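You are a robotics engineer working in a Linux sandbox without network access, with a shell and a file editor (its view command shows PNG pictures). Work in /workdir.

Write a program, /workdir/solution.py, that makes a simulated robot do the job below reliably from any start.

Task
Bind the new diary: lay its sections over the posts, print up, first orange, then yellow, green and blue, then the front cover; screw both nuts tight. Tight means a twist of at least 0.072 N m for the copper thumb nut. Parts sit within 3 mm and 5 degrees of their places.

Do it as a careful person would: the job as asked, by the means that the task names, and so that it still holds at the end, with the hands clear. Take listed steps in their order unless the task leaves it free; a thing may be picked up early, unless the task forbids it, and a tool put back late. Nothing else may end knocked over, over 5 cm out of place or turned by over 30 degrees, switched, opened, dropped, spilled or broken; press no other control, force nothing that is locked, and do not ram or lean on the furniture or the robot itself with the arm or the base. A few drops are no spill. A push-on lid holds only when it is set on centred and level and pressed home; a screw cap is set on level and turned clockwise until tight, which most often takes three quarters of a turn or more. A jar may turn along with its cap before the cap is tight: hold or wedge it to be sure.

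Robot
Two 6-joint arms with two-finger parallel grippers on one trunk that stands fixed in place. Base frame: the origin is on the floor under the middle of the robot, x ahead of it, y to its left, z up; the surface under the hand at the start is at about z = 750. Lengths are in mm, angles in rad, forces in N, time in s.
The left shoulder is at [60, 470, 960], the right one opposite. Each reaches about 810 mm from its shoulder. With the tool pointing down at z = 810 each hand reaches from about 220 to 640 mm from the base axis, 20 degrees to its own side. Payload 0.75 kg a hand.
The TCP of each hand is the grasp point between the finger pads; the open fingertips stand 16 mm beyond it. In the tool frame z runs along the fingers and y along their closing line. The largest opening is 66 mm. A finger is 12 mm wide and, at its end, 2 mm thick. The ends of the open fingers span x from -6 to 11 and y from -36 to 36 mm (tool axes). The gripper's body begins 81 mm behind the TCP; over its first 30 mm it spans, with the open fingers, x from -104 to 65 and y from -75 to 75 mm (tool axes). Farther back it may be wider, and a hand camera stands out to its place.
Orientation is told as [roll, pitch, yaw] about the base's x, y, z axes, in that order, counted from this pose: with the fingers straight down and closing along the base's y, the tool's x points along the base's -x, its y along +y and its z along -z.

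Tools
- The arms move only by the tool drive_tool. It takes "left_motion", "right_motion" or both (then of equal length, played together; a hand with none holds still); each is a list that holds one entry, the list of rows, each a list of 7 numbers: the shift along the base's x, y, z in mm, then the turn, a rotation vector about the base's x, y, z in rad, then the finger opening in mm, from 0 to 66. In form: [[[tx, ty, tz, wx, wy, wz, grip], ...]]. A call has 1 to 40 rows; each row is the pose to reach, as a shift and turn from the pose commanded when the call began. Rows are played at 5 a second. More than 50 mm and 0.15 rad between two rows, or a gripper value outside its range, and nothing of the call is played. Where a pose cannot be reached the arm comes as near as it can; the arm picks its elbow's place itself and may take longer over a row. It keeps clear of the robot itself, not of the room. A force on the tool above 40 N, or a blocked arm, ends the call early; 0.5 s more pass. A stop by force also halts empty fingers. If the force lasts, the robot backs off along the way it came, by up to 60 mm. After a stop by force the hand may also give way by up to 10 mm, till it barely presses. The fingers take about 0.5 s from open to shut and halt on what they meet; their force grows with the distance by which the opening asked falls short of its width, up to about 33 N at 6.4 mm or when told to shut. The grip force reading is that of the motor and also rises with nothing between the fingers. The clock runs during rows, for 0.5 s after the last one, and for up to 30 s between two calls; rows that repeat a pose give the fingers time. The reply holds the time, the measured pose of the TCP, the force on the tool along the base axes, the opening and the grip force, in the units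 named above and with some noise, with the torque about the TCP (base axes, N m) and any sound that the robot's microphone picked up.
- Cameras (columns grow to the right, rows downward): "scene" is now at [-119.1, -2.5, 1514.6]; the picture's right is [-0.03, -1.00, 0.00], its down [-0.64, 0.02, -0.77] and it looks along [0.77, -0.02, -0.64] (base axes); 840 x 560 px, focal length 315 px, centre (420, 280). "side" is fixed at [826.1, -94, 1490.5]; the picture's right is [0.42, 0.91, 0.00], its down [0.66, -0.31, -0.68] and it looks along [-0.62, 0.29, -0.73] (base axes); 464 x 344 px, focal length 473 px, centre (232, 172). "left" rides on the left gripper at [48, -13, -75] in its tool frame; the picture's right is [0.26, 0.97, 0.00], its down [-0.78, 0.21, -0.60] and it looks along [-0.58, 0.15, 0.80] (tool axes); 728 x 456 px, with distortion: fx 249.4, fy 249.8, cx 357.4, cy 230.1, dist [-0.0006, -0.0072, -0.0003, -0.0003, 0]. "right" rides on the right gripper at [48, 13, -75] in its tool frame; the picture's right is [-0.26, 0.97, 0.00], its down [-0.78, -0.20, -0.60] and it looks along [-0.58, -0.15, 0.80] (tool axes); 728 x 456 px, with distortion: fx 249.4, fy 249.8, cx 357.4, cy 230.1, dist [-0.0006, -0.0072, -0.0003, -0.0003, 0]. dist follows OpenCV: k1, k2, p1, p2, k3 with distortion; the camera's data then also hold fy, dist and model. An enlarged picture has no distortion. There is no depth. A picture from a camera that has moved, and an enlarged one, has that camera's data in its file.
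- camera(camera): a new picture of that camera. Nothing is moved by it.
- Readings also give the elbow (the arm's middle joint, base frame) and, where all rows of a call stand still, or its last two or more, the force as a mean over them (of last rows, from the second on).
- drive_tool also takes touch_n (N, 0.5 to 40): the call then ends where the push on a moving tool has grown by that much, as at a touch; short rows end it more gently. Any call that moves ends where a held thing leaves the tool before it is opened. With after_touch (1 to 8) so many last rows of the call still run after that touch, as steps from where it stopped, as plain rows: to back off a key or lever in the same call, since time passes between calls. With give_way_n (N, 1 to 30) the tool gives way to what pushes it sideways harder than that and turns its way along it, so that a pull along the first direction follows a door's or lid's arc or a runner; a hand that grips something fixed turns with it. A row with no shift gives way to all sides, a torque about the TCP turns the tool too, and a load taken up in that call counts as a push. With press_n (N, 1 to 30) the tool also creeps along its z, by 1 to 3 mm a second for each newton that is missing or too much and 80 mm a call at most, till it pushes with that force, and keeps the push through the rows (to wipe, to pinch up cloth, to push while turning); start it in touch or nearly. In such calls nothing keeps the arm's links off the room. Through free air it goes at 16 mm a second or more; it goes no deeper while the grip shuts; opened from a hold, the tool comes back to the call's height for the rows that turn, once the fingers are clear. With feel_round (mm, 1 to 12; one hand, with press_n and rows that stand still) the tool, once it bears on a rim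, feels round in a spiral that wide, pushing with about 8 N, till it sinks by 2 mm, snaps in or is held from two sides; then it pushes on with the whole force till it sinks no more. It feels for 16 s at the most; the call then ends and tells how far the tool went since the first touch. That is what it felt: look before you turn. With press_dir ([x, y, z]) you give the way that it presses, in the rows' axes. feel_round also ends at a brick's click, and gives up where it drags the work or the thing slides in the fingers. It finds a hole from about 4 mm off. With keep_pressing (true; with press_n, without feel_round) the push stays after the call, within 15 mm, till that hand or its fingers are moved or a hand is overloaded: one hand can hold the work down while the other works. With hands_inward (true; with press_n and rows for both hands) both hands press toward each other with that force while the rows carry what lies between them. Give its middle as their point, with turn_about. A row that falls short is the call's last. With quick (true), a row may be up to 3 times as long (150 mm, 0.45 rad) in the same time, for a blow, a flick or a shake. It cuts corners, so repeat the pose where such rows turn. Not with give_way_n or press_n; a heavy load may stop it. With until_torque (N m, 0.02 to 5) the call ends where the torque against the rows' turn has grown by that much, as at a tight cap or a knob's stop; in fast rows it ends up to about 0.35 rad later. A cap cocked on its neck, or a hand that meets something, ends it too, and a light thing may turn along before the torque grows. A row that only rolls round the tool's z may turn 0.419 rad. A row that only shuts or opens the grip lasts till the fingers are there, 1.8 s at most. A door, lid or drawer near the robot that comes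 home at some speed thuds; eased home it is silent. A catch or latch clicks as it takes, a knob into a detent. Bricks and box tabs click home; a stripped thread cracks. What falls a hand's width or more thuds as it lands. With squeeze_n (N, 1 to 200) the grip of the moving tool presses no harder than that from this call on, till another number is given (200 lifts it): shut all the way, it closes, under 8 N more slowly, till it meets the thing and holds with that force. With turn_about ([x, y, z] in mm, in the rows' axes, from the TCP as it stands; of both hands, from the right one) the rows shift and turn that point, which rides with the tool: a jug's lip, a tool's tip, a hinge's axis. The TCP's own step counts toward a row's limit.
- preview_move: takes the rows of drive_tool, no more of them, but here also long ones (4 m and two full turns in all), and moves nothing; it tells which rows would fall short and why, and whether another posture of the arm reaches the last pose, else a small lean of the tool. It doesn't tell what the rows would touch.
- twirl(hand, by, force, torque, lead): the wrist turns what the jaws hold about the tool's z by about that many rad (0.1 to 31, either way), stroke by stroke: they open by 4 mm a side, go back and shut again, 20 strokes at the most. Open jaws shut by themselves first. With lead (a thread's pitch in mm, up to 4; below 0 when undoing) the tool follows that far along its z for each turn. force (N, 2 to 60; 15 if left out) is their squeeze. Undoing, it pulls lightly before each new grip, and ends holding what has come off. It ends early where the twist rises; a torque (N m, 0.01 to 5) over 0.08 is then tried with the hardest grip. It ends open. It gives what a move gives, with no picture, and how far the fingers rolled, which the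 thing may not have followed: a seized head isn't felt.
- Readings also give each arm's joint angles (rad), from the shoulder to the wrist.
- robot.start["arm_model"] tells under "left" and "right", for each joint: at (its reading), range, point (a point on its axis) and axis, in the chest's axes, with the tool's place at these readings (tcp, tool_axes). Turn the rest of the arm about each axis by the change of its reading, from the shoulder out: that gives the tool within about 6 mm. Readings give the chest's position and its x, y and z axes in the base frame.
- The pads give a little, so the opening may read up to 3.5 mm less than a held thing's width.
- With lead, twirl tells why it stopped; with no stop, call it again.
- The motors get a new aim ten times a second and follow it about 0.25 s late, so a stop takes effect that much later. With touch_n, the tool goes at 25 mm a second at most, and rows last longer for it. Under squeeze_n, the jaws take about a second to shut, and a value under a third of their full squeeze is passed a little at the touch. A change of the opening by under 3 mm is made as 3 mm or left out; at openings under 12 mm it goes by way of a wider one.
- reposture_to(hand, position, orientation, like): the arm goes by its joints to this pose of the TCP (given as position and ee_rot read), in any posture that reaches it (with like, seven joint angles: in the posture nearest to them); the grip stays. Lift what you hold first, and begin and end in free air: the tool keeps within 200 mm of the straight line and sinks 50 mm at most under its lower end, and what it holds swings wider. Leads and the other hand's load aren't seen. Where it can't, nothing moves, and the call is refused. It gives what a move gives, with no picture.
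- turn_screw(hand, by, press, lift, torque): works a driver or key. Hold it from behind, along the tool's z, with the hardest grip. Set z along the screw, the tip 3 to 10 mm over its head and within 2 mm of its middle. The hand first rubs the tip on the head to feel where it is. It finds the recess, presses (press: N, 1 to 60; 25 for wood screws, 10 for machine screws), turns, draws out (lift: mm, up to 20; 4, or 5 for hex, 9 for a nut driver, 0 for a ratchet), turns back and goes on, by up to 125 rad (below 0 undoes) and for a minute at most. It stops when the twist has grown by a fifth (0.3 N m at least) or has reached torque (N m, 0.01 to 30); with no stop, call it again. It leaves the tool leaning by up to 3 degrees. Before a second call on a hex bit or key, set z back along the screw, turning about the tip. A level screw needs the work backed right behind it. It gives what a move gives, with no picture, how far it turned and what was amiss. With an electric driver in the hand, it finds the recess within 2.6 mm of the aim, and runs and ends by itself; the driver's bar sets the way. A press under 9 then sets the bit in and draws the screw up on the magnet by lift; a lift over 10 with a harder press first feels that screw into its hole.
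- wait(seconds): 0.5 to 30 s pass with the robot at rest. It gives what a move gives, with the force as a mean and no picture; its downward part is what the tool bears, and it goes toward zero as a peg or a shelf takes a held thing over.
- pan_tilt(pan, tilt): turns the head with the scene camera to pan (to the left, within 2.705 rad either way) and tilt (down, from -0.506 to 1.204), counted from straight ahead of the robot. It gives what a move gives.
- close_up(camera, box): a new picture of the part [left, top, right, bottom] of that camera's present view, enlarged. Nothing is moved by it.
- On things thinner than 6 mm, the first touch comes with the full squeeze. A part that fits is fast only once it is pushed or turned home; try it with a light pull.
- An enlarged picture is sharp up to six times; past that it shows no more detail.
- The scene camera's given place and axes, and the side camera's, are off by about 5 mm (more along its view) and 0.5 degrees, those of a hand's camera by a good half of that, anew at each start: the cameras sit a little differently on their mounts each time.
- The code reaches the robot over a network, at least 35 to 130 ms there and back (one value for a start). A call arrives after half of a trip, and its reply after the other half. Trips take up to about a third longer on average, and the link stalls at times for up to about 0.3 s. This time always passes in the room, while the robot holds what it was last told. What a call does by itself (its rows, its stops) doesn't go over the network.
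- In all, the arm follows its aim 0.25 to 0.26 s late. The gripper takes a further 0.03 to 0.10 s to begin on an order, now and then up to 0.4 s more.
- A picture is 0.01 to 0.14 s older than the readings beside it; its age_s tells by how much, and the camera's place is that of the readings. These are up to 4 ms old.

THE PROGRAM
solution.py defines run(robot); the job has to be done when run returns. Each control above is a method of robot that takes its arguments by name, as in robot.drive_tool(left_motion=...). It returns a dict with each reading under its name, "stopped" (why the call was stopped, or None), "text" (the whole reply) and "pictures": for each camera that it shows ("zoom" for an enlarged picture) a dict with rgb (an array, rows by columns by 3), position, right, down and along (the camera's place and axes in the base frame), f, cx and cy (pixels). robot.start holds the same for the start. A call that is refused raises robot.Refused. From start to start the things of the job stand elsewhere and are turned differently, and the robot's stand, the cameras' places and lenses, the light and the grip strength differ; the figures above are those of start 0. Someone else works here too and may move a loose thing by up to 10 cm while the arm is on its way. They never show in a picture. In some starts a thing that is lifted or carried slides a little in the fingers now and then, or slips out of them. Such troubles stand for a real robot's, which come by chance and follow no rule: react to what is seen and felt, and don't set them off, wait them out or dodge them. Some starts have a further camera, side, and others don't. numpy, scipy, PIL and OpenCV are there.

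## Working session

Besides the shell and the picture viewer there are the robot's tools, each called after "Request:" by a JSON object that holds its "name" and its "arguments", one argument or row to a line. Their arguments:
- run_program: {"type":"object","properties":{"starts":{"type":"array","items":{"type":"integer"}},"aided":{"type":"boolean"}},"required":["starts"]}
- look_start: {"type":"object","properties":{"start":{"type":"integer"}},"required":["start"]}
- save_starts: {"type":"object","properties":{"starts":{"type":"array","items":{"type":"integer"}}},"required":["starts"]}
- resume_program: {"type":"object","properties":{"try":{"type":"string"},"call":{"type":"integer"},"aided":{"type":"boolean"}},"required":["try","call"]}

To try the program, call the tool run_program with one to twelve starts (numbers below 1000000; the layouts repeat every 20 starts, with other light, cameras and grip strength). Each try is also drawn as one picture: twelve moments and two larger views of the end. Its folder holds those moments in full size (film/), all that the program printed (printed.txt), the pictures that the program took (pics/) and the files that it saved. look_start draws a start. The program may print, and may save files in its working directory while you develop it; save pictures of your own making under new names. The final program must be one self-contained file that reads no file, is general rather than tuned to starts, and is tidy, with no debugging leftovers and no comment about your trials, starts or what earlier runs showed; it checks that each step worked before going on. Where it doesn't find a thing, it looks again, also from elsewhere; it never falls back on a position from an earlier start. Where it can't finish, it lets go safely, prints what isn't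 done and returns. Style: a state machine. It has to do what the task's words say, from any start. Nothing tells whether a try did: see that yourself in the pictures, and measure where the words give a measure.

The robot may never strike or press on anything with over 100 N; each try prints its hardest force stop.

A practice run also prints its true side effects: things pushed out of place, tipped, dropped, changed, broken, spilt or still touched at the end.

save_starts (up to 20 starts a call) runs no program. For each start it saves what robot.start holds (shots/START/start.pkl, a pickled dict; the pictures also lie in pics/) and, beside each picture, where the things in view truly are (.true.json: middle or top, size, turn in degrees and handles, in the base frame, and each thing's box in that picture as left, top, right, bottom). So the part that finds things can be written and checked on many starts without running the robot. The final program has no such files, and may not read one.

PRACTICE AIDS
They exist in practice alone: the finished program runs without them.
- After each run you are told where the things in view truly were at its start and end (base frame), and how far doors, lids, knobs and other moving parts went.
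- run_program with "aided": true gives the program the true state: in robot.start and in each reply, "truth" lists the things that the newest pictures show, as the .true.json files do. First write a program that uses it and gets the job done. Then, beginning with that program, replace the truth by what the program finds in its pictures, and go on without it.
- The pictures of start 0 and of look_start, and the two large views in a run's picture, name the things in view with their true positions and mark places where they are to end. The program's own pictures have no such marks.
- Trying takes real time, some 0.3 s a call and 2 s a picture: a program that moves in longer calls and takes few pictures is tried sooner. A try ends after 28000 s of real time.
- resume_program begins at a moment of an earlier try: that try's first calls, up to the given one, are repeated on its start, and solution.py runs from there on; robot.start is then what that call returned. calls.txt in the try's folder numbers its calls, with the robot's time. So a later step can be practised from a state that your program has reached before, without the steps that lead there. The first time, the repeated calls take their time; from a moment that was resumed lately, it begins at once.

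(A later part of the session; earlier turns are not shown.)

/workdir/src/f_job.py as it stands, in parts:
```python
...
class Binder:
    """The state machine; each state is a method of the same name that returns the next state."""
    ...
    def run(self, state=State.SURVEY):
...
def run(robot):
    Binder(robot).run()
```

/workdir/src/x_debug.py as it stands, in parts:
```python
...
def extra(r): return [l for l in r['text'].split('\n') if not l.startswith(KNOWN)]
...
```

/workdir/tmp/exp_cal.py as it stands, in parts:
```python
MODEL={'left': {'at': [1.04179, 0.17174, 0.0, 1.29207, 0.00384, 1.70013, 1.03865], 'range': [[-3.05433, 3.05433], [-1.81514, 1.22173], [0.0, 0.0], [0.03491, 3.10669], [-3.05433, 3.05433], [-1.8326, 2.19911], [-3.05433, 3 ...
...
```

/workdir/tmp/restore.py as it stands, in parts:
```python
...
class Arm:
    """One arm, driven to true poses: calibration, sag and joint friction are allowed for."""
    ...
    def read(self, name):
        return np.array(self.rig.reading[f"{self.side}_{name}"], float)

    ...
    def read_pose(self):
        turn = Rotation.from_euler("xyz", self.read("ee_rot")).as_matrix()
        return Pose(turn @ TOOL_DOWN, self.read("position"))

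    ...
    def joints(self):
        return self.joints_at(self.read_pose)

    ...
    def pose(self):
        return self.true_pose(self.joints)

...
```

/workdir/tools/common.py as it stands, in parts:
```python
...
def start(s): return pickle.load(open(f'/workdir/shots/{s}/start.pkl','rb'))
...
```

```bash
cd /workdir; ls runs | tail -22; cat src/x_debug.py; ls tmp | head -80; ls tools
```

```text
075_start1026
076_start1026
077_start1026
078_start1022
079_start1030
079_start1032
079_start1033
079_start1034
079_start1035
079_start1036
079_start1037
079_start1038
079_start1040
079_start1042
079_start1043
079_start1044
081_start1034
082_start1034
083_start1034
084_start1034
085_start1034
086_start1034


# ---- development layer
import pickle, time, traceback
np.set_printoptions(precision=2,suppress=True,linewidth=170)
T0=time.time()
LOG=dict(fits=[],moves=[],notes=[]); CALLS=[0]; TRUTH={}; RIG=[None]
KNOWN=('time_s','left_','right_','chest','head pan','left joints allow','right joints allow','stops so far')
def extra(r): return [l for l in r['text'].split('\n') if not l.startswith(KNOWN)]
def _truth(r):
    if r.get('truth'):
        TRUTH['nuts']=[]
        for t in r['truth']:
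            if 'nut' in t['name']: TRUTH['nuts'].append(t)
            else: TRUTH[t['name'].split()[0] if 'travel' not in t['name'] else 'x']=t
def tr(n):
    t=TRUTH.get(n)
    return t and ([(x['centre'],x['yaw'],x['tilt']) for x in t] if n=='nuts' else (t['centre'],t['yaw'],t['tilt'],t['foot_top_z']))
_call=Rig.call
def call(self,name,**a):
    if RIG[0] is None: RIG[0]=self; _truth(self.robot.start)
    CALLS[0]+=1
    if CALLS[0]>1600 or time.time()-T0>6000: raise KeyboardInterrupt('cap')
    r=_call(self,name,**a); _truth(r)
    if name not in('close_up','camera','preview_move') and (extra(r) or r['stopped']): print('   [%d] %s:'%(CALLS[0],name),extra(r),r['stopped'])
    return r
Rig.call=call
_look=Rig.look
def look(self,points,arm=None,*a,**k):
    v=_look(self,points,arm,*a,**k); v.number=CALLS[0]; v.cast=self.casts[arm.side if arm else 'scene']
    LOG.setdefault('views',[]).append((v.number,arm and arm.side,(v.pose.R,v.pose.p),v.cast,dict(TRUTH),v.f)); return v
Rig.look=look
_fit=Fit.__init__
def _S(ss): return [(s.corners.astype('f4'),s.colour,s.traced) for s in ss]
def fit(self,views,solids,guess,prior,others=(),*a,**k):
    _fit(self,views,solids,guess,prior,others,*a,**k)
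    st=traceback.extract_stack(); who=[f.name for f in st if not f.name.startswith('<') and f.name!='locate'][-2]
    LOG['fits'].append(dict(who=who,views=[(v.number,(v.pose.R,v.pose.p),v.cast) for v in views],solids=_S(solids),guess=(guess.R,guess.p),prior=prior,others=[(_S(s),(p.R,p.p)) for s,p in others],pose=(self.pose.R,self.pose.p),q=self.quality,n=self.support,a=a,k=k))
    d=guess.step_to(self.pose)
    if who not in('find_nut','tumbled_nut') or self.quality>0.4: print('   fit%d %s %s q%.2f n%d d'%(len(LOG['fits'])-1,who,[v.number for v in views],self.quality,self.support),d[:3].round(1),np.degrees(d[3:]).round(1))
Fit.__init__=fit
_follow=Arm.follow
def follow(self,path,*a,**k):
    r=_follow(self,path,*a,**k)
    if self.in_step: LOG['moves'].append((CALLS[0],self.side,len(path),self.joints_at(self.aim),self.joints,self.wish.copy(),self.push.copy(),self.kin.load(self.wish),len(self.cargo)))
    return r
Arm.follow=follow
def _count(name):
    f=getattr(Arm,name)
    def g(self,target,point=(0,0,0),*a,**k):
        n=CALLS[0]
        try: return f(self,target,point,*a,**k)
        finally: print('   [%d] %s %s'%(CALLS[0],name,self.side),(self.pose(point)-target).round(2),'calls',CALLS[0]-n,'Fz',self.read('wrist_force')[2])
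    setattr(Arm,name,g)
_count('settle'); _count('sink')
def say(a,tag=''):
    e=a.goal.step_to(a.pose)
    print('   [%d]'%CALLS[0],tag,a.side,'p',a.pose.p.round(1),'err',e[:3].round(1),np.degrees(e[3:]).round(1),'F',a.read('wrist_force'),'T',a.read('torque'),'gap',a.gap,a.read('gripper_force'))
def NOTE(*a): print('   [%d]'%CALLS[0],*a)
def _after(cls,name,fn):
    f=getattr(cls,name)
    def g(self,*a,**k):
        r=f(self,*a,**k); fn(self,r,*a); return r
    setattr(cls,name,g)
_after(Binder,'sight_part',lambda j,r,*a:NOTE('holes',((j.cradle.inv()@r)(j.part.holes)-POSTS).ravel().round(1),np.degrees(rotvec((j.cradle.inv()@r).R)).round(1),'gap',j.right.gap,'cradle',j.cradle.p.round(1),tr(j.part.name.split()[1]) or ''))
_after(Binder,'sight_nut',lambda j,r,*a:NOTE('nut at',(a[1].p+r).round(1),tr('nuts') or ''))
_after(Binder,'find_cradle',lambda j,r,*a:NOTE('cradle',j.cradle.p.round(1),np.degrees(rotvec(j.cradle.R))[2].round(1),tr('back') or ''))
_after(Binder,'plan_pick',lambda j,r,*a:NOTE('plan',r[0].side,r[1].p.round(1),r[1].R[:,2],r[2] and r[2].p.round(1),'nuts',np.array([n.p for n in j.loose_nuts]).round(0).tolist()))
_after(Binder,'inspect_nut',lambda j,r,*a:NOTE('inspect',r and (j.place_of(r).round(0),r.R[:,2].round(2)),tr('nuts') or ''))
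_after(Binder,'sight_held_nut',lambda j,r,*a:NOTE('held',r.p.round(1),j.right.gap))
_drift=drift
def drift(b,a,p,w,h):
    r=_drift(b,a,p,w,h); NOTE('drift',r,'hand %.1f'%((a.pose.p-b.pose.p)@w),tr('nuts') or '',tr('front') or ''); return r
_after(Binder,'nut_has_caught',lambda j,r,*a:NOTE('caught',r))
_after(Arm,'grasp',lambda a,r,*x:NOTE('grasp',a.side,a.gap,a.read('gripper_force')))
_after(Arm,'twist_after',lambda a,r,*x:NOTE('twist_after',x[0],round(r,3),'q6 %.2f'%a.joints[6],'gap',a.gap))
_after(Arm,'roll',lambda a,r,*x:x[1]==0.14 and NOTE('stroke',r,'q6 %.2f'%a.joints[6],a.read('torque')[2],'gap',a.gap,a.pose.p.round(1)))
_eg=edge_grasp
def edge_grasp(arm,part,pose,ob):
    r=_eg(arm,part,pose,ob); NOTE('edge_grasp',pose.p.round(0),pose.R[:,2].round(2),tr(part.name.split()[1]) or '',r[0].side,r[1].round(1),r[2].p,r[2].R[:,2],r[2].R[2,1],r[3].R[:,2],'slant %.0f'%np.degrees(np.arctan((r[4]-16)/22))); return r
_fp=fallen_part
def fallen_part(views,part,*a):
    r=_fp(views,part,*a); NOTE('fallen',r.p.round(0),r.R.round(2).tolist(),'holes %.2f %.2f'%(hole_contrast(views[-1],part,r),hole_contrast(views[-1],part,r@Pose(rot(X*np.pi)))),tr(part.name.split()[1]) or ''); return r
_adjust=adjust
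def adjust(rig,*a):
    r=_adjust(rig,*a); NOTE('adjust',r[0].p,r[1].round(1),[np.degrees(x.offsets).round(1).tolist() for x in rig.arms]); return r
import copy, base64, zlib
def _plain(v):
    if isinstance(v,Pose): return ('Pose',v.R,v.p)
    if isinstance(v,Arm): return ('Arm',v.side)
    if isinstance(v,Part): return ('Part',PARTS.index(v))
    if isinstance(v,State): return ('State',v.name)
    if isinstance(v,View): return ('View',v.f,v.centre,v.size,_plain(v.pose))
    if isinstance(v,list): return [_plain(x) for x in v]
    if isinstance(v,dict): return {_plain(k):_plain(x) for k,x in v.items()}
    return v
def _live(v,job):
    if isinstance(v,tuple) and v and isinstance(v[0],str):
        if v[0]=='Pose': return Pose(*v[1:])
        if v[0]=='Arm': return getattr(job.rig,v[1])
        if v[0]=='Part': return PARTS[v[1]]
        if v[0]=='State': return State[v[1]]
        if v[0]=='View':
            w=View.__new__(View); w.f,w.centre,w.size=v[1:4]; w.pose=_live(v[4],job); return w
    if isinstance(v,list): return [_live(x,job) for x in v]
    if isinstance(v,dict): return {_live(k,job):_live(x,job) for k,x in v.items()}
    return v
def _objs(job): return [job,job.rig,job.left,job.right]
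def _wrap(name):
    f=getattr(Binder,name)
    def g(self):
        print('== [%d] %s t=%.0f'%(CALLS[0],name,self.rig.reading['time_s']))
        LOG.setdefault('snaps',{})[CALLS[0]]=(name,[{k:copy.deepcopy(_plain(v)) for k,v in o.__dict__.items() if k not in('rig','robot','reading','kin','arms','left','right')} for o in _objs(self)],self.rig.robot.start['arm_model'])
        return f(self)
    setattr(Binder,name,g)
for _s in State:
    if hasattr(Binder,_s.name.lower()): _wrap(_s.name.lower())
def _run(robot):
    if 'SNAP' not in globals(): return Binder(robot).run()
    n,(name,states,model)=pickle.loads(zlib.decompress(base64.b64decode(SNAP)))
    robot.start['arm_model']=model; job=Binder(robot); CALLS[0]=n
    for o,d in zip(_objs(job),states): o.__dict__.update(_live(d,job))
    if 'experiment' in globals(): return experiment(job)
    job.run(State[globals().get('FROM',name).upper()])
def run(robot):
    try: _run(robot)
    except BaseException: print('CRASH',traceback.format_exc()[-700:])
    finally:
        pickle.dump(LOG,open('log.pkl','wb'))
        import resource; print('   memory',resource.getrusage(resource.RUSAGE_SELF).ru_maxrss//1024,'cpu %.0f real %.0f'%(time.process_time(),time.time()-T0)); print(' '*2600)
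a7.py
c1.py
c2.py
c3.py
c4.py
c5.py
c6.py
c7.py
c8.py
c9.py
cal.pkl
cal2.pkl
e1.py
e10.py
e11.py
e12.py
e13.py
e14.py
e15.py
e16.py
e17.py
e18.py
e19.py
e2.py
e3.py
e4.py
e5.py
e6.py
e7.py
exp_a.py
exp_cal.py
exp_hang.py
fallen.pkl
g1.py
g2.py
j1.py
j2.py
j3.py
k1.py
k2.py
k3.py
k4.py
keep
m.png
m1.png
m2.png
n1.py
n2.py
n20.py
n21.py
n22.py
n23.py
n24.py
n25.py
n26.py
n27.py
n28.py
n29.py
n3.py
n30.py
n4.py
n5.py
n6.py
n7.py
n8.py
n9.py
o1.txt
q1.py
q2.py
q3.py
q4.py
q5.py
r1.py
r2.py
r3.py
r4.py
restore.py
sag.py
snap.py
sol_dev.py
calib.py
common.py
d.sh
e.py
ed.py
mk.sh
model.py
mont.py
moves.py
mv.py
p.sh
pics.py
q.sh
reg.py
s.sh
show.py
snap.py
```

```bash
cd /workdir; d=$(ls -d runs/079_start1034*); sed -n 385,470p $d/calls.txt | cut -c1-200; cat $d/printed.txt | head -30
```

```text
385 797.2 s drive_tool
386 797.3 s close_up
387 806.0 s drive_tool
388 811.4 s drive_tool
389 812.8 s drive_tool
390 812.9 s close_up
391 813.1 s close_up
392 815.4 s drive_tool
393 816.9 s drive_tool
394 818.3 s drive_tool
395 819.7 s drive_tool
396 821.1 s drive_tool
397 822.5 s drive_tool
398 824.0 s drive_tool
399 825.4 s drive_tool
400 826.8 s drive_tool
401 828.2 s drive_tool
402 829.6 s drive_tool
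403 831.1 s drive_tool
404 832.9 s drive_tool
405 834.3 s drive_tool
406 834.4 s close_up
407 835.8 s drive_tool
408 837.3 s drive_tool
409 838.7 s drive_tool
410 840.1 s drive_tool
411 841.5 s drive_tool
412 843.0 s drive_tool
413 844.4 s drive_tool
414 845.8 s drive_tool
415 847.2 s drive_tool
416 848.6 s drive_tool
417 850.1 s drive_tool
418 851.5 s drive_tool
419 852.9 s drive_tool
420 854.3 s drive_tool
421 855.8 s drive_tool
422 857.2 s drive_tool
423 858.6 s drive_tool
424 858.7 s close_up
425 860.2 s drive_tool
426 861.6 s drive_tool
427 863.0 s drive_tool
428 864.5 s drive_tool
429 874.3 s drive_tool
430 875.7 s drive_tool
431 877.1 s drive_tool
432 878.6 s drive_tool
433 880.0 s drive_tool
434 881.4 s drive_tool
435 882.8 s drive_tool
436 884.2 s drive_tool
437 885.7 s drive_tool
438 887.1 s drive_tool
439 888.5 s drive_tool
440 889.9 s drive_tool
441 891.3 s drive_tool
442 892.8 s drive_tool
443 894.2 s drive_tool
444 895.6 s drive_tool
445 897.0 s drive_tool
446 898.4 s drive_tool
447 899.9 s drive_tool
448 901.3 s drive_tool
449 902.7 s drive_tool
450 904.1 s drive_tool
451 905.5 s drive_tool
452 907.0 s drive_tool
453 908.4 s drive_tool
454 909.8 s drive_tool
455 911.2 s drive_tool
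456 912.7 s drive_tool
457 914.1 s drive_tool
458 915.5 s drive_tool
459 916.9 s drive_tool
460 918.3 s drive_tool
461 919.8 s drive_tool
462 921.2 s drive_tool
463 922.6 s drive_tool
464 925.6 s drive_tool
465 925.7 s close_up
466 927.0 s drive_tool
467 929.5 s drive_tool
468 930.9 s drive_tool
469 931.8 s reposture_to
470 940.5 s drive_tool
RUN_DOWN: the nut is not where it was expected
RETURN_TO_NUT: neither the nut nor its post is in view
RETURN_TO_NUT: neither the nut nor its post is in view
RETURN_TO_NUT: neither the nut nor its post is in view
RETURN_TO_NUT: neither the nut nor its post is in view
RETURN_TO_NUT: neither the nut nor its post is in view
RETURN_TO_NUT: neither the nut nor its post is in view
RETURN_TO_NUT: neither the nut nor its post is in view
RETURN_TO_NUT: neither the nut nor its post is in view
SET_NUT: the right hand is held back
SET_NUT: the nut has slid in the fingers
PICK_NUT: the nut has slid in the fingers
PICK_NUT: the right hand does not hold the nut
Not done: the near nut is not on its post; the far nut is not on its post.
```

```bash
cd /workdir; for r in 081 082 083 084 085 086; do echo "--- $r"; grep -v '^ *$' runs/${r}_start1034/printed.txt | cut -c1-260 | tail -22; done; cat tools/snap.py tools/mk.sh tools/model.py; cat tmp/exp_a.py | head -30
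```

```text
--- 081
time_s: 874.3
right_position: [393.1, 7.4, 850.9]
right_ee_rot: [0.014, 0.022, -1.391]
right_wrist_force: [1.6, 3.1, 4.5]
right_torque: [-0.09, 0.15, 0.17]
right_finger_gap: 16.7
right_gripper_force: 30.1
right_joint angles: [0.96, 0.953, 0.0, 0.733, 0.007, 1.429, 2.349]
right_elbow: [220.1, -241.0, 1084.9]
right joints allow a turn about the tool's z of: [0.698, -5.411]
--- 082
time_s: 897.0
right_position: [391.2, -2.8, 848.5]
right_ee_rot: [0.145, 0.167, -1.391]
right_wrist_force: [-1.4, 3.9, 17.2]
right_torque: [-0.31, 0.44, -0.04]
right_finger_gap: 34.1
right_gripper_force: 1.3
right_joint angles: [0.948, 0.737, 0.0, 1.171, 0.023, 1.012, 2.34]
right_elbow: [203.1, -271.0, 1141.9]
right joints allow a turn about the tool's z of: [0.698, -5.411]
--- 083
[388.3, -1.5, 846.6] [0.047, 0.068, -1.389] [7.0, 13.1, 8.3] [-0.09, 0.26, 0.03] [0.955, 0.845, 0.0, 0.958, 0.016, 1.257, 2.34] 33.2 []
[388.4, -17.6, 849.6] [0.007, 0.014, -1.403] [-1.6, -1.2, -3.1] [0.1, -0.06, 0.03] [0.941, 0.841, 0.0, 0.951, 0.005, 1.332, 2.342] 33.8 []
[390.7, -14.1, 849.3] [0.023, 0.03, -1.402] [4.7, 7.4, 1.3] [-0.08, 0.07, 0.0] [0.941, 0.841, 0.0, 0.953, 0.005, 1.309, 2.342] 33.8 []
--- 084
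[391.2, -2.8, 848.5] [0.145, 0.167, -1.391] [-1.4, 3.9, 17.2] [-0.31, 0.44, -0.04] [0.948, 0.737, 0.0, 1.171, 0.023, 1.012, 2.34] 34.1 []
[393.1, -16.4, 848.8] [0.112, 0.129, -1.406] [-3.0, -0.9, 0.3] [0.13, 0.0, -0.11] [0.932, 0.735, 0.0, 1.166, 0.016, 1.07, 2.339] 33.8 []
[397.6, -17.1, 848.6] [0.121, 0.133, -1.412] [-4.1, -4.0, 5.4] [-0.14, 0.18, -0.08] [0.927, 0.735, 0.0, 1.166, 0.014, 1.061, 2.339] 34.1 []
--- 085
[393.1, 7.4, 850.9] [0.014, 0.022, -1.391] [1.6, 3.1, 4.5] [-0.09, 0.15, 0.17] [0.96, 0.953, 0.0, 0.733, 0.007, 1.429, 2.349] 16.7 []
[393.3, 7.6, 850.2] [0.016, 0.022, -1.391] [5.8, 8.8, 1.2] [-0.07, 0.05, -0.03] [0.96, 0.953, 0.0, 0.737, 0.007, 1.424, 2.349] 33.8 []
[388.6, -2.2, 856.4] [0.002, 0.012, -1.391] [-2.2, -2.5, -3.8] [0.1, -0.05, -0.05] [0.956, 0.904, 0.0, 0.808, 0.007, 1.419, 2.346] 33.8 []
[389.1, -3.2, 871.8] [-0.001, 0.007, -1.391] [0.3, 1.1, -4.3] [0.06, -0.06, -0.05] [0.955, 0.899, 0.0, 0.768, 0.007, 1.471, 2.346] 33.8 []
--- 086
[391.0, 3.2, 846.4] [0.033, 0.045, -1.385] [7.7, 13.4, 3.9] [-0.14, 0.06, -0.01] [0.956, 0.895, 0.0, 0.86, 0.01, 1.33, 2.34] 33.8 []
[391.0, 3.2, 846.5] [0.033, 0.045, -1.385] [7.5, 13.6, 5.2] [-0.09, 0.03, -0.01] [0.956, 0.895, 0.0, 0.86, 0.01, 1.33, 2.34] 33.8 []
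[389.4, -6.0, 858.7] [0.0, 0.011, -1.393] [0.1, 0.2, -5.3] [0.1, -0.04, 0.1] [0.951, 0.892, 0.0, 0.826, 0.009, 1.415, 2.34] 33.8 []
[391.1, -4.2, 880.5] [0.003, 0.012, -1.393] [-0.5, -1.5, -3.8] [0.13, -0.06, 0.06] [0.949, 0.888, 0.0, 0.757, 0.009, 1.484, 2.34] 33.8 []
"""snap.py RUN CALL : write tmp/snap.py holding the job state at that call"""
import sys,glob,pickle,zlib,base64
run=sorted(glob.glob(f'/workdir/runs/*{sys.argv[1]}'))[-1]; S=pickle.load(open(run+'/log.pkl','rb'))['snaps']
if len(sys.argv)<3: print({k:v[0] for k,v in S.items()})
else:
    n=int(sys.argv[2]); open('/workdir/tmp/snap.py','w').write('\nSNAP=%r\n'%base64.b64encode(zlib.compress(pickle.dumps((n,S[n]))))); print(run,n,S[n][0])
#!/bin/sh
cd /workdir; cat src/a_kin.py src/b_arm.py src/c_cam.py src/d_shapes.py src/e_rig.py "$@" > solution.py; python3 -m py_compile solution.py
"""model.py START : print a MODEL line for resumed experiments"""
import pickle,json,sys,numpy as np
m=pickle.load(open(f'/workdir/shots/{sys.argv[1]}/start.pkl','rb'))['arm_model']
print('\nMODEL=%r'%json.loads(json.dumps(m,default=lambda a:np.asarray(a).tolist())))
MOST_SETBACKS=4
def experiment(job):
    for a in job.rig.arms: a.lose_step()
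    choose=Binder.choose
    Binder.choose=lambda self: State.FINISH if self.laid else choose(self)
    job.run(State.FETCH)
```

```bash
cd /workdir; cat src/d_shapes.py; sed -n 1,137p src/a_kin.py
```

```text
# ---------------------------------------------------------------- shapes
# Parts and cradle have x towards the head of the page, y towards the spine and z out of the print.

def box(xs, ys, zs, colour, traced=True):
    return Solid([(x, y, z) for x in xs for y in ys for z in zs], colour, traced)


def round_solid(rings, colour, centre=(0, 0), traced=True):
    angles = np.arange(24) * np.pi / 12
    return Solid([(centre[0] + r * np.cos(a), centre[1] + r * np.sin(a), z) for r, z in rings for a in angles],
                 colour, traced)


def finger_solids(gap):
    """The fingers with a small margin."""
    levels = [(17, (-2.5, 11), (0, 3)), (-45, (-24, 28), (0, 17)), (-60, (-27, 30), (-0.5, 30)),
              (-81, (-27, 30), (-0.5, 32))]
    return [Solid([(x, side * (gap / 2 + y), z) for z, xs, ys in piece for x in xs for y in ys], "black", False)
            for side in (-1, 1) for piece in (levels[:2], levels[1:])]


def corners_of(solids):
    return np.vstack([solid.corners for solid in solids])


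HAND_BODY = [box(*span, "black", False) for span in (
    ((-25, 35), (-75, 75), (-115, -81)), ((-104, -25), (-24, 24), (-135, -81)),
    ((30, 66), (-30, 30), (-100, -65)), ((-35, 35), (-45, 45), (-230, -115)))]
HAND_HULL = corners_of(HAND_BODY + finger_solids(66))


def hand_solids(gap):
    return finger_solids(gap) + HAND_BODY


TRUNK = [box((-200, 190), (-600, 600), (0, 833), "black")]
DESK_TOP = [box((0, 900), (-900, 900), (-100, 0), "white")]

# The cradle's origin is the middle of the back cover's upper face.
CRADLE_HEIGHT = 53.0
POSTS = np.array([[-40.0, 42.5, 29.0], [40.0, 42.5, 29.0]])
CRADLE_RIM = [((-88.4, 88.4), (55.1, 67)), *(((76.6 * s, 88.4 * s), (-64.9, 55.1)) for s in (-1, 1)),
              *(((60.5 * s, 76.6 * s), (-64.9, -55.1)) for s in (-1, 1))]
CRADLE = [
    box((-70, 70), (-51, 33), (0, 0.2), "white"),
    box((-76, 76), (-54.5, 54.5), (-3, 0), "navy", False),
    *(box(xs, ys, (-53, -0.1), "brown") for xs, ys in CRADLE_RIM),
    *(box(xs, ys, (-0.1, 0), "brown top") for xs, ys in CRADLE_RIM),
    box((-76.6, 76.6), (-25, 55.1), (-53, -3), "brown", False),
    *(box((60.5 * s, 76.6 * s), (-55.1, -25), (-53, -3), "brown", False) for s in (-1, 1)),
    *(round_solid([(2.5, 0), (2.5, 28), (1.5, 29)], "copper", post[:2], False) for post in POSTS),
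]

POST_TIP = [round_solid([(2.5, -6), (2.5, -1), (1.5, 0)], "copper")]

# The sorter's origin is the middle of its foot, with x along the slots and z up.
SLOTS = 38.0 * np.arange(-2, 3)
SORTER = [box((-60, 60), (-90, 90), (0, 8), "wood"),
          *(box((-60, 60), (y + 3.5 * s, y + 8.5 * s), (8, 40), "wood", False) for y in SLOTS for s in (-1, 1))]

# A nut's origin is the middle of its underside.
NUT_WIDTH, NUT_HEIGHT, NUT_TOP, PITCH = 20.0, 11.0, 10.5, 0.8
NUT = [round_solid([(9.9, 0), (9.9, 8.8), (8.2, 10.3), (2, 11)], "copper")]


class Part:
    """A section or the front cover; its origin is its middle."""

    def __init__(self, name, colour, length, width, thickness):
        self.name, self.colour, self.thickness = name, colour, thickness
        self.half = x, y, z = np.array([length, width, thickness]) / 2
        self.holes = np.array([[post[0], y - 12, -z] for post in POSTS])
        self.corners = box((-x, x), (-y, y), (-z, z), colour).corners
        if colour == "navy":
            self.solids = [box((-x, x), (-y, y), (-z, z - 0.1), "navy"),
                           box((-x, x), (-y, y), (z - 0.1, z), "navy top")]
        else:
            self.solids = [*(box((-x, x), (-y, y), (s * z, s * (z - 0.7)), colour) for s in (-1, 1)),
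                           box((-x, x), (-y, y), (0.7 - z, z - 0.7), "white")]

    def in_slot(self, y):
        return Pose(np.c_[-X, -Z, -Y], [0, y, 8 + self.half[1]])


PARTS = [*(Part(f"the {colour} section", colour, 148, 105, 5) for colour in ("orange", "yellow", "green", "blue")),
         Part("the front cover", "navy", 152, 109, 3)]
STACK_HEIGHT = sum(part.thickness for part in PARTS)
"""Binds the diary: four sections and the front cover go over the posts, then both thumb nuts are screwed tight.

Things are located by fitting their shapes to pictures. The arms' joint readings are first calibrated against the
cradle. `Binder` is the state machine. Lengths are in mm, angles in rad unless said otherwise.
"""
from contextlib import suppress
from enum import Enum, auto
from functools import cache

import cv2
import numpy as np
from scipy.optimize import least_squares, linear_sum_assignment
from scipy.spatial import ConvexHull
from scipy.spatial.transform import Rotation

X, Y, Z = np.eye(3)
OCTAHEDRON = np.r_[np.eye(3), -np.eye(3)]
TOOL_DOWN = np.diag([-1.0, 1.0, -1.0])


# ---------------------------------------------------------------- geometry

def unit(v):
    v = np.asarray(v, float)
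    return v / np.linalg.norm(v, axis=-1, keepdims=True)


def rot(vector):
    return cv2.Rodrigues(np.asarray(vector, float))[0]


def rotvec(matrix):
    return Rotation.from_matrix(matrix).as_rotvec()


class Pose:
    """A rigid frame: the columns of R are its axes, p is its origin."""

    def __init__(self, R=None, p=None):
        self.R = np.eye(3) if R is None else np.array(R, float)
        self.p = np.zeros(3) if p is None else np.array(p, float)

    def __matmul__(self, other):
        return Pose(self.R @ other.R, self.R @ other.p + self.p)

    def __call__(self, points):
        return np.asarray(points, float) @ self.R.T + self.p

    def inv(self):
        return Pose(self.R.T, -self.R.T @ self.p)

    def shifted(self, shift):
        return Pose(self.R, self.p + shift)

    def advanced(self, distance):
        return self.shifted(distance * self.R[:, 2])

    def turned(self, vector, about=None):
        about = self.p if about is None else np.asarray(about, float)
        turn = rot(vector)
        return Pose(turn @ self.R, about + turn @ (self.p - about))

    def step_to(self, other):
        return np.r_[other.p - self.p, rotvec(other.R @ self.R.T)]

    def stepped(self, step):
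        return Pose(rot(step[3:6]) @ self.R, self.p + step[:3])


def flat_pose(position, yaw):
    return Pose(rot(Z * np.radians(yaw)), position)


def frame(y, z, p):
    z = unit(z)
    x = unit(np.cross(y, z))
    return Pose(np.c_[x, np.cross(z, x), z], p)


# ---------------------------------------------------------------- arms

LONGEST_STRETCH = 598.0    # from shoulder to wrist, with the elbow still a little bent
FREE_AIR = 890.0           # nothing on the desk stands higher


class Kinematics:
    """Forward and inverse kinematics from the arm model that the robot reports."""

    def __init__(self, model, chest):
        self.at = np.array(model["at"])
        self.low, self.high = np.array(model["range"]).T
        self.points = chest(model["point"])
        self.axes = np.array(model["axis"]) @ chest.R.T
        self.joints = [i for i in range(7) if self.high[i] > self.low[i]]
        axes = model["tool_axes"]
        self.tool = chest @ frame(axes[1], axes[2], model["tcp"])
        self.shoulder = self.points[1]
        self.hand_length = np.linalg.norm(self.tool.p - self.points[5])

    def chain(self, q):
        link, points, axes = Pose(), self.points.copy(), np.zeros((7, 3))
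        for i in self.joints:
            points[i], axes[i] = link(self.points[i]), link.R @ unit(self.axes[i])
            link = link.turned(axes[i] * (q[i] - self.at[i]), points[i])
        return link @ self.tool, points, axes

    def forward(self, q):
        return self.chain(q)[0]

    def jacobian(self, q):
        pose, points, axes = self.chain(q)
        return pose, np.c_[np.cross(axes, pose.p - points), axes].T

    def inverse(self, goal, seed, margin=0.05):
        """Joint angles near the seed that reach the goal, or None."""
        q = np.array(seed, float)
        weight = np.array([1, 1, 1, 200, 200, 200.0])
        for _ in range(80):
            pose, jacobian = self.jacobian(q)
            error = pose.step_to(goal) * weight
            if np.linalg.norm(error) < 0.02:
                return q
            jacobian = jacobian * weight[:, None]
            step = jacobian.T @ np.linalg.solve(jacobian @ jacobian.T + 25 * np.eye(6), error)
            q += step * min(1.0, 0.3 / np.abs(step).max())
            q[self.joints] = np.clip(q, self.low + margin, self.high - margin)[self.joints]
        return None

    def load(self, q):
        """Rough torque of the arm's own weight about each joint, in N m."""
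        tool, points, axes = self.chain(q)
        torque = np.zeros(7)
        for last, mass, centre in ((1, 0.8, (points[1] + points[3]) / 2), (3, 0.7, (points[3] + points[5]) / 2),
                                   (6, 0.8, tool([-10, 0, -120]))):
            arm = (centre - points)[:last + 1] / 1000
            torque[:last + 1] += 9.81 * mass * (arm[:, 0] * axes[:last + 1, 1] - arm[:, 1] * axes[:last + 1, 0])
        return torque
```

```bash
cd /workdir; ls -la runs/079_start1034 runs/086_start1034 | head -40; grep -v '^ *$' runs/081_start1034/printed.txt | cut -c1-300 | head -20; cat src/e_rig.py
```

```text
runs/079_start1034:
total 1584
drwxr-xr-x   4 agent agent    4096 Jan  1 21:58 .
drwxr-xr-x 227 agent agent   12288 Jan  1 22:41 ..
-rw-r--r--   1 agent agent   17460 Jan  1  1970 calls.txt
drwxr-xr-x   2 agent agent    4096 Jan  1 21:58 film
-rw-r--r--   1 agent agent 1466219 Jan  1  1970 film.png
drwxr-xr-x   2 agent agent   12288 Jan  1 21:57 pics
-rw-r--r--   1 agent agent     729 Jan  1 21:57 printed.txt
-rw-r--r--   1 agent agent   96458 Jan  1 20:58 solution.py

runs/086_start1034:
total 924
drwxr-xr-x   3 agent agent   4096 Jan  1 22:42 .
drwxr-xr-x 227 agent agent  12288 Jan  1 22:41 ..
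-rw-r--r--   1 agent agent   9629 Jan  1  1970 calls.txt
drwxr-xr-x   2 agent agent   4096 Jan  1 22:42 film
-rw-r--r--   1 agent agent 902934 Jan  1  1970 film.png
-rw-r--r--   1 agent agent    536 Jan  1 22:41 printed.txt
-rw-r--r--   1 agent agent    504 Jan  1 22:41 solution.py
time_s: 874.3
right_position: [393.1, 7.4, 850.9]
right_ee_rot: [0.014, 0.022, -1.391]
right_wrist_force: [1.6, 3.1, 4.5]
right_torque: [-0.09, 0.15, 0.17]
right_finger_gap: 16.7
right_gripper_force: 30.1
right_joint angles: [0.96, 0.953, 0.0, 0.733, 0.007, 1.429, 2.349]
right_elbow: [220.1, -241.0, 1084.9]
right joints allow a turn about the tool's z of: [0.698, -5.411]


# ---------------------------------------------------------------- the robot

FINEST_DETAIL = 2.8    # pixels to a mm; the shapes are not known more finely


class Rig:
    """Both arms and the cameras, with the latest readings."""

    def __init__(self, robot):
        self.robot, self.reading = robot, robot.start
        self.left, self.right = self.arms = Arm(self, "left"), Arm(self, "right")
        self.wide, self.casts, self.scene_error = {}, {}, Pose()

    def call(self, name, **arguments):
        try:
            reply = getattr(self.robot, name)(**arguments)
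        except self.robot.Refused as refusal:
            raise Trouble(f"{name} was refused: {refusal}") from None
        if "left_position" in reply:
            self.reading = reply
        return reply

    def prepare_cameras(self):
        """Aim the head at the desk, and note each camera's lens, tint and mount."""
        self.call("pan_tilt", pan=0.0, tilt=0.92)
        for name in ("scene", "left", "right"):
            picture = self.call("camera", camera=name)["pictures"][name]
            self.casts[name] = colour_cast(picture["rgb"])
            self.wide[name] = View(picture, self.casts[name])
        for arm in self.arms:
            arm.given_mount = arm.mount = arm.read_pose.inv() @ self.wide[arm.side].pose

    def look(self, points, arm=None, margin=20.0):
        """An enlarged view of the points, from the scene camera or from an arm's camera."""
        name = arm.side if arm else "scene"
        wide = self.wide[name]
        if arm:
            wide.pose = arm.pose @ arm.mount
        pixels = wide.project(np.reshape(points, (-1, 1, 3)) + margin * OCTAHEDRON).reshape(-1, 2)
        low, high = np.clip([pixels.min(0), pixels.max(0)], 0, wide.size)
        half = wide.size / 2 * np.clip(np.max((high - low) / wide.size), 1 / 6, 0.98)
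        middle = np.clip((low + high) / 2, half, wide.size - half)
        frame_box = [int(round(v)) for v in (*(middle - half), *(middle + half))]
        picture = self.call("close_up", camera=name, box=frame_box)["pictures"]["zoom"]
        depth = max(wide.pose.inv()(np.reshape(points, (-1, 3)).mean(0))[2], 70)
        view = View(picture, self.casts[name], min(1.0, FINEST_DETAIL * depth / picture["f"]))
        if arm:
            view.joints = arm.joints_at(view.pose @ arm.given_mount.inv())
            view.pose = arm.true_pose(view.joints) @ arm.mount
        else:
            view.given_pose, view.pose = view.pose, view.pose @ self.scene_error
        return view


def drift(before, after, points, way, hand):
    """How far a printed surface with these points seems to have moved along the way between two views from a hand."""
    def likeness(shift):
        return np.corrcoef(old.ravel(), sample(after.light[..., 0], after.project(points + shift * way)).ravel())[0, 1]

    shifts = np.arange(-1, 6, 0.25)
    for shift in shifts[::9]:
        pixels = after.project(points + shift * way)
        points = points[after.shows(pixels) & np.isinf(first_hit(after, pixels, hand)[0])]
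    old = sample(before.light[..., 0], before.project((before.pose @ after.pose.inv())(points)))
    return max(shifts, key=likeness)


def camera_posture(arm, target, azimuth, elevation, distance, roll=0.0):
    """Joints that show the target between the open fingers, seen along the azimuth; angles in degrees."""
    azimuth, elevation, roll = np.radians([azimuth, elevation, roll])
    ahead = np.array([np.cos(azimuth), np.sin(azimuth), 0])
    along = ahead * np.cos(elevation) - Z * np.sin(elevation)
    camera = frame(ahead + Z, along, target - distance * along) @ Pose(rot(Z * roll) @ rot(-0.35 * X))
    q = arm.upright(camera @ arm.mount.inv())
    return q if q is not None and arm.lowest(q) > FREE_AIR else None


def first(candidates):
    return next((candidate for candidate in candidates if candidate is not None), None)


class Sighting:
    """The cradle's pose in the frame of an arm's camera or, with no arm, of the scene camera."""

    def __init__(self, rig, arm, cradle):
        view = rig.look(cradle(corners_of(CRADLE)), arm, 35 if arm else 20)
        prior = spread(5, 3 if arm else 0.6, cradle.p - view.pose.p)
        fit = Fit([view], CRADLE, cradle, prior, arm.bodies() if arm else ())
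        self.rig, self.arm, self.quality, self.seen = rig, arm, fit.quality, view.pose.inv() @ fit.pose
        self.stand = (view.joints, arm.kin.load(view.joints)) if arm else view.given_pose
        self.whiten = np.linalg.inv(np.linalg.cholesky(4 * fit.covariance + spread(0.2, 0.12)))

    def misfit(self, cradle):
        if self.arm:
            camera = self.arm.true_pose(*self.stand) @ self.arm.mount
        else:
            camera = self.stand @ self.rig.scene_error
        return self.whiten @ cradle.step_to(camera @ self.seen)


def adjust(rig, cradle, sightings):
    """Adjust the arms' errors, the camera mounts and the cradle's pose so that all sightings of the cradle agree.

    Returns the cradle's pose and each sighting's misfit.
    """
    degree = np.radians(1)
    arm_scale = np.r_[degree * np.array([1, 1, 0, 1, 2.5, 2, 2]), degree * np.array([0, .04, 0, .04, .15, .15, 0]),
                      2, 2, 3, [0.3 * degree] * 3, 3, 3, 3, 0.4 * degree, 0.4 * degree, 0]
    scale = np.r_[30, 30, 2, 0, 0, 3 * degree, 5, 5, 8, [0.5 * degree] * 3, arm_scale, arm_scale]
    free = scale > 0
    # The readings are nearly right where the hands usually work.
    usual = [arm.kin.inverse(Pose(TOOL_DOWN, [400, 0.4 * arm.kin.shoulder[1], 810]), arm.kin.at) for arm in rig.arms]

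    def errors(numbers):
        values = np.zeros(len(scale))
        values[free] = numbers * scale[free]
        placed, rig.scene_error = cradle.stepped(values[:6]), Pose().stepped(values[6:12])
        for arm, q, own in zip(rig.arms, usual, np.split(values[12:], 2)):
            arm.base, arm.offsets, arm.flex, arm.mount = Pose(), own[:7], own[7:14], arm.given_mount.stepped(own[14:20])
            arm.base = Pose(None, arm.kin.forward(q).p).stepped(own[20:]) @ Pose(None, -arm.true_pose(q).p)
        return placed, np.array([sighting.misfit(placed) for sighting in sightings])

    def residuals(numbers):
        rows = errors(numbers)[1]
        return np.r_[(rows / (1 + np.sum(rows ** 2, axis=1, keepdims=True) / 16) ** 0.3).ravel(), numbers]

    placed, rows = errors(least_squares(residuals, np.zeros(free.sum()), max_nfev=30, ftol=1e-4).x)
    return placed, np.linalg.norm(rows, axis=1)


# ---------------------------------------------------------------- finding things on the desk

TABLE = 750.0
DESK = np.stack(np.meshgrid(np.arange(200.0, 660, 5), np.arange(-420.0, 440, 5), [0.0]), -1).reshape(-1, 3)


def locate(name, views, solids, guess, prior, others, least=0.4, spacing=5.0):
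    """The pose of a thing near the guess; the search is widened once before the thing counts as missing."""
    fit = Fit(views, solids, guess, prior, others, spacing)
    if fit.quality < least + 0.25:
        wider = Fit(views, solids, guess, 12 * prior, others, spacing)
        fit = wider if wider.quality > fit.quality + 0.12 else fit
    if fit.quality < least:
        raise Trouble(f"{name} is not where it was expected")
    return fit.pose


def on_desk(shift, turn):
    """The spread of a thing that stands on the desk."""
    return spread([shift, shift, 0.7], [0.2, 0.2, turn])


def sideways(pose):
    """The spread of a part whose place is known well but for the way that it faces."""
    return spread([0.3, 0.3, 1.5], [0.4, 0.4, 0.1], axes=pose.R)


def in_fingers(pose):
    return spread([3, 3, 0.6], [0.7, 0.7, 3], axes=pose.R)


def sweep(view, points, colours, yaw):
    """For each place on the desk and each colour, how well that colour fits at each of the points."""
    pixels = view.project(DESK[:, None] + flat_pose(None, yaw)(points))
    return np.stack([sample(view.mask(colour, 1.5), pixels) * view.shows(pixels) for colour in colours], axis=1)


def cradle_guesses(view, table):
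    """Likely cradle poses: a brown rim on three sides, with something else inside and the desk beyond."""
    rim = [(x, y, 0) for x in (-82, 82) for y in range(-55, 61, 23)] + [(x, 61, 0) for x in range(-60, 61, 24)]
    rest = [(x, y, 0) for x in (-40, 0, 40) for y in (-35, 0, 22)] + [(-20, -75, 0), (0, -75, 0)]
    rest += [(104, y, 0) for y in (-40, 0, 40)] + [(x, 96, 0) for x in (-40, 0, 40)]
    yaws, places = range(-40, 41, 5), DESK + Z * (table + CRADLE_HEIGHT)
    brown = (sweep(view, np.array(rim + rest) + Z * (table + CRADLE_HEIGHT), ["brown"], yaw)[:, 0] for yaw in yaws)
    scores = np.array([fits[:, :len(rim)].mean(1) - fits[:, len(rim):].mean(1) for fits in brown])
    guesses = []
    for _ in range(3):
        turns = np.argsort(-scores.max(1))[:1 if guesses else 2]
        guesses += [flat_pose(places[scores[turn].argmax()], yaws[turn]) for turn in turns]
        scores[:, np.linalg.norm(places - guesses[-1].p, axis=1) < 80] = -1
    return guesses


def sorter_guesses(view, table, parts):
    """Likely sorter poses, each with the slot of every part that should still stand in it."""
    points = [(x, y + side, table + z) for y in SLOTS for x in (-66, -5, 30, 66) for z, side in ((80, 0), (100, 0))]
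    found = []
    for yaw in range(-40, 41, 4):
        fits = sweep(view, points, [part.colour for part in parts], yaw)
        fits = fits.reshape(len(DESK), len(parts), len(SLOTS), -1).mean(-1)
        score = np.minimum(fits.max(2).sum(1), np.sort(fits.max(1))[:, -len(parts):].sum(1))
        for _ in range(2):
            best = score.argmax()
            rows, slots = linear_sum_assignment(-fits[best])
            found.append((fits[best][rows, slots].sum(), flat_pose(DESK[best] + Z * table, yaw), tuple(slots)))
            score[np.linalg.norm(DESK - DESK[best], axis=1) < 30] = 0
    guesses = []
    for _, pose, slots in sorted(found, key=lambda entry: -entry[0]):
        if all(slots != other or np.linalg.norm(pose.p - place.p) > 25 for place, other in guesses):
            guesses.append((pose, slots))
    return [(pose, dict(zip(parts, SLOTS[list(slots)]))) for pose, slots in guesses[:3]]


def in_sorter(part):
    """The spread of a part that stands in its slot, where it can slide and lean a little."""
    return spread([3, 1, 1], [3, 0.3, 1], Z * part.half[1])


def tell_slots(view, sorter, parts):
    """From a close view, the sorter's pose, which may have been out by whole slots, and the slot of each part."""
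    places = (SLOTS[1] - SLOTS[0]) * np.arange(-4, 5)
    seen = np.array([[Fit([view], part.solids, sorter @ part.in_slot(y), in_sorter(part), spacing=10).quality
                      for y in places] for part in parts])
    options = []
    for shift in range(len(places) - len(SLOTS) + 1):
        rows, slots = linear_sum_assignment(-seen[:, shift:shift + len(SLOTS)])
        options.append((seen[rows, shift + slots], places[shift] - SLOTS[0], SLOTS[slots]))
    qualities, shift, slots = max(options, key=lambda option: option[0].sum())
    if qualities.min() < 0.3:
        raise Trouble("not every part is seen in the sorter")
    return sorter @ Pose(None, shift * Y), dict(zip(parts, slots))


def nut_sized_blobs(view, table, border):
    """Places in the work area, or in a border round it, where something has the colour and size of a nut."""
    blobs = cv2.morphologyEx(np.uint8(view.mask("copper") > 0.5), cv2.MORPH_CLOSE, np.ones((5, 5), np.uint8))
    for left, top, width, height, area in cv2.connectedComponentsWithStats(blobs)[2][1:]:
        place = view.on_level([left + width / 2, top + height / 2], table + 6) - 6 * Z
        scale = view.f / view.pose.inv()(place)[2]
        within = np.all((place > DESK.min(0) - border)[:2] & (place < DESK.max(0) + border)[:2])
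        if within and scale > 0 and 110 < area / scale ** 2 < 750 and max(width, height) / scale < 42:
            yield place


def resting_nut(place, tip=0, yaw=0):
    """The pose of a nut at a place on the desk, tipped by 0, 90 or 180 degrees towards the yaw."""
    middle = place + Z * (NUT_WIDTH if tip == 90 else NUT_HEIGHT) / 2
    return flat_pose(middle, yaw) @ Pose(rot(Y * np.radians(tip))).advanced(-NUT_HEIGHT / 2)


def ribbed_top(view, centres):
    """Of these points, the one round which the 24 radial ribs of a nut's top show best; None if they show nowhere."""
    angles = np.arange(144) * np.pi / 72
    rings = np.arange(5, 8, 0.5)[:, None, None] * np.c_[np.cos(angles), np.sin(angles), 0 * angles]
    light = np.array([sample(view.light, view.project(centre + rings)).sum((0, 2)) for centre in centres])
    waves = np.abs(np.fft.rfft(light)) / light.sum(1, keepdims=True)
    ribs = np.linalg.norm(waves[:, 23:26], axis=1) - 1.6 * np.linalg.norm(waves[:, np.r_[14:20, 29:35]], axis=1)
    return centres[ribs.argmax()] if ribs.max() > 0.009 else None


def patch(half_x, half_y, step):
    """Points that fill a level rectangle round the origin."""
    return np.mgrid[-half_x:half_x + step / 2:step, -half_y:half_y + step / 2:step, :1].reshape(3, -1).T


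def tumbled_nut(view, place, others):
    """The pose of a nut that may lie any way up, from a close view; None if the thing is no nut."""
    guesses = [resting_nut(place), *(resting_nut(place, 90, yaw) for yaw in range(0, 360, 30))]
    fit = max((Fit([view], NUT, guess, spread([2, 2, 0.2], [0, 0, 10]), others, spacing=2) for guess in guesses),
              key=lambda fit: fit.quality)
    if fit.quality < 0.4:
        return None
    if fit.pose.R[2, 2] > 0.5 and ribbed_top(view, fit.pose(patch(2, 2, 0.5) + NUT_TOP * Z)) is None:
        return resting_nut(fit.pose.p, 180)
    return fit.pose


def hole_contrast(view, part, pose):
    """How much the places of both holes differ from the face round them."""
    upper = np.sign(pose.inv()(view.pose.p)[2]) * part.half[2]
    centres = np.c_[part.holes[:, :2], [upper] * 2]
    light = np.log(sample(view.light, view.project(pose(centres[:, None] + 6 * OCTAHEDRON * [1, 1, 0]))) + 0.004)
    return np.linalg.norm(light[:, 2] - np.median(light[:, [0, 1, 3, 4]], axis=1), axis=1).min()


def fallen_part(views, part, last, table, others):
    """The pose of a part that has toppled near its last pose: a random search for where it covers its colour."""
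    random = np.random.default_rng(0)
    grid = np.stack(np.meshgrid(*[np.linspace(-1.125, 1.125, 10)] * 2, [0.0]), -1).reshape(-1, 3)
    inside = np.abs(grid).max(1) < 1
    weights = inside / inside.sum() - ~inside / (~inside).sum()
    reach = np.array([130, 130, 60, 1.9, 0.3, 0.5])
    poses = np.r_[last.p[:2], table + 60, 0, 0, 0] + reach * random.uniform(-1, 1, (20000, 6))
    for share in 0.15 * 0.8 ** np.arange(12):
        turns = (Rotation.from_rotvec(poses[:, 5:] * Z) * Rotation.from_matrix(last.R)
                 * Rotation.from_euler("xz", poses[:, 3:5])).as_matrix()
        points = grid * part.half @ turns.transpose(0, 2, 1) + poses[:, None, :3]
        score = sum(sample(view.mask(part.colour, 4.0), view.project(points)) @ weights for view in views)
        guess, kept = Pose(turns[score.argmax()], poses[score.argmax(), :3]), poses[np.argsort(-score)[:60]]
        poses = np.vstack([kept, kept.repeat(50, axis=0) + share * reach * random.standard_normal((3000, 6))])
    pose = locate(part.name, views[-1:], part.solids, guess, spread(3, 3), others)
    other_way = pose @ Pose(rot(X * np.pi))
    return other_way if hole_contrast(views[-1], part, other_way) > hole_contrast(views[-1], part, pose) + 0.3 else pose


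def moved_solids(solids, pose):
    return [Solid(pose(solid.corners), solid.colour, solid.traced) for solid in solids]


def filled_sorter(slots):
    return SORTER + [solid for part, y in slots.items() for solid in moved_solids(part.solids, part.in_slot(y))]
```

```bash
cd /workdir; python3 tools/model.py 1034 > tmp/exp_cal.py; cat >> tmp/exp_cal.py <<'E'
MOST_SETBACKS=1
_nudge=Arm.nudge
def nudge(self,shift,point):
    _nudge(self,shift,point)
    if NUDGES[0]: print('      [%d] nudge'%CALLS[0],np.round(shift,1),'p',self.pose(point).round(1),'q',self.joints[[0,1,3,4,5]].round(3).tolist(),'extra',(1e3*self.extra[[0,1,3,4,5]]).round().tolist(),'aim-read',(self.aim.p-self.read_pose.p).round(1),'F',self.read('wrist_force'),self.in_step)
Arm.nudge=nudge
NUDGES=[0]
_sn=Binder.set_nut
def set_nut(self):
    NUDGES[0]=1; return _sn(self)
Binder.set_nut=set_nut
def _run(robot):
    robot.start['arm_model']=MODEL; CALLS[0]=4
    Binder(robot).run()
E
tools/mk.sh src/f_job.py src/x_debug.py tmp/exp_cal.py; head -6 runs/079_start1034/calls.txt
```

```text
1 0.8 s reposture_to
2 5.9 s drive_tool
3 6.7 s reposture_to
4 9.7 s drive_tool
5 11.1 s pan_tilt
6 11.2 s camera
```

Request:
{"name": "resume_program", "arguments": {
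  "try": "079_start1034",
  "call": 4
}}

```text
start 1034: the program ran to its end; ended at 1424 s after 704 calls; force stops 0; side effects: none; picture: runs/087_start1034/film.png
truly, at the start (base frame, mm): orange diary section middle [376.0, 166.0, 810.0], turned -95.0 degrees; yellow diary section middle [387.0, 280.0, 810.0], turned -95.0 degrees; green diary section middle [372.0, 129.0, 810.0], turned -95.0 degrees; blue diary section middle [383.0, 242.0, 810.0], turned -95.0 degrees; front cover middle [379.0, 204.0, 812.0], turned 85.0 degrees; copper thumb nut middle [253.0, 156.0, 755.0], turned -149.0 degrees; copper thumb nut middle [311.0, 56.0, 755.0], turned -111.0 degrees; back cover middle [355.0, -47.0, 816.0], turned -90.0 degrees; binding cradle middle [355.0, -46.0, 776.0], turned -90.0 degrees; january card middle [524.0, -105.0, 750.0], turned -98.0 degrees; swatch card middle [532.0, 25.0, 750.0], turned -79.0 degrees; letter sorter middle [379.0, 204.0, 770.0], turned -95.0 degrees; rubber stamp middle [560.0, 140.0, 781.0], turned -59.0 degrees; ink pad lid middle [534.0, 250.0, 765.0], turned to -0.0 degrees (shut 0.0, open 175.0); ink pad middle [535.0, 250.0, 756.0], turned -90.0 degrees; red travel brush middle [327.0, 498.0, 811.0], turned -90.0 degrees
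truly, at the end (base frame, mm): orange diary section middle [355.0, -47.0, 805.0], turned -91.0 degrees; yellow diary section middle [355.0, -47.0, 810.0], turned -91.0 degrees; green diary section middle [355.0, -47.0, 815.0], turned -91.0 degrees; blue diary section middle [355.0, -47.0, 820.0], turned -91.0 degrees; front cover middle [354.0, -50.0, 824.0], turned -91.0 degrees; copper thumb nut middle [325.0, 72.0, 755.0], turned -34.0 degrees; copper thumb nut middle [396.0, -8.0, 831.0], turned 166.0 degrees; red travel brush middle [327.0, 498.0, 811.0], turned -90.0 degrees; blue travel brush middle [383.0, 498.0, 811.0], turned -90.0 degrees; brush holder middle [355.0, 498.0, 753.0], turned -90.0 degrees; mixing dish middle [335.0, 603.0, 748.0], turned -90.0 degrees; water pot lid middle [470.0, 488.0, 745.0], turned -90.0 degrees; steel water pot middle [470.0, 563.0, 757.0], turned -90.0 degrees; letter sorter middle [379.0, 205.0, 770.0], turned -96.0 degrees; pencil middle [505.0, -320.0, 754.0], turned -87.0 degrees; water pot lid middle [545.0, 488.0, 745.0], turned -90.0 degrees
truly, parts that move: ink pad lid turns from 0 (shut) to 175 (open) degrees: -0 at the start, -0 to -0 on the way, -0 at the end; paint tin lid turns from 0 (shut) to 115 (open) degrees: -0 at the start, -0 to -0 on the way, -0 at the end
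```

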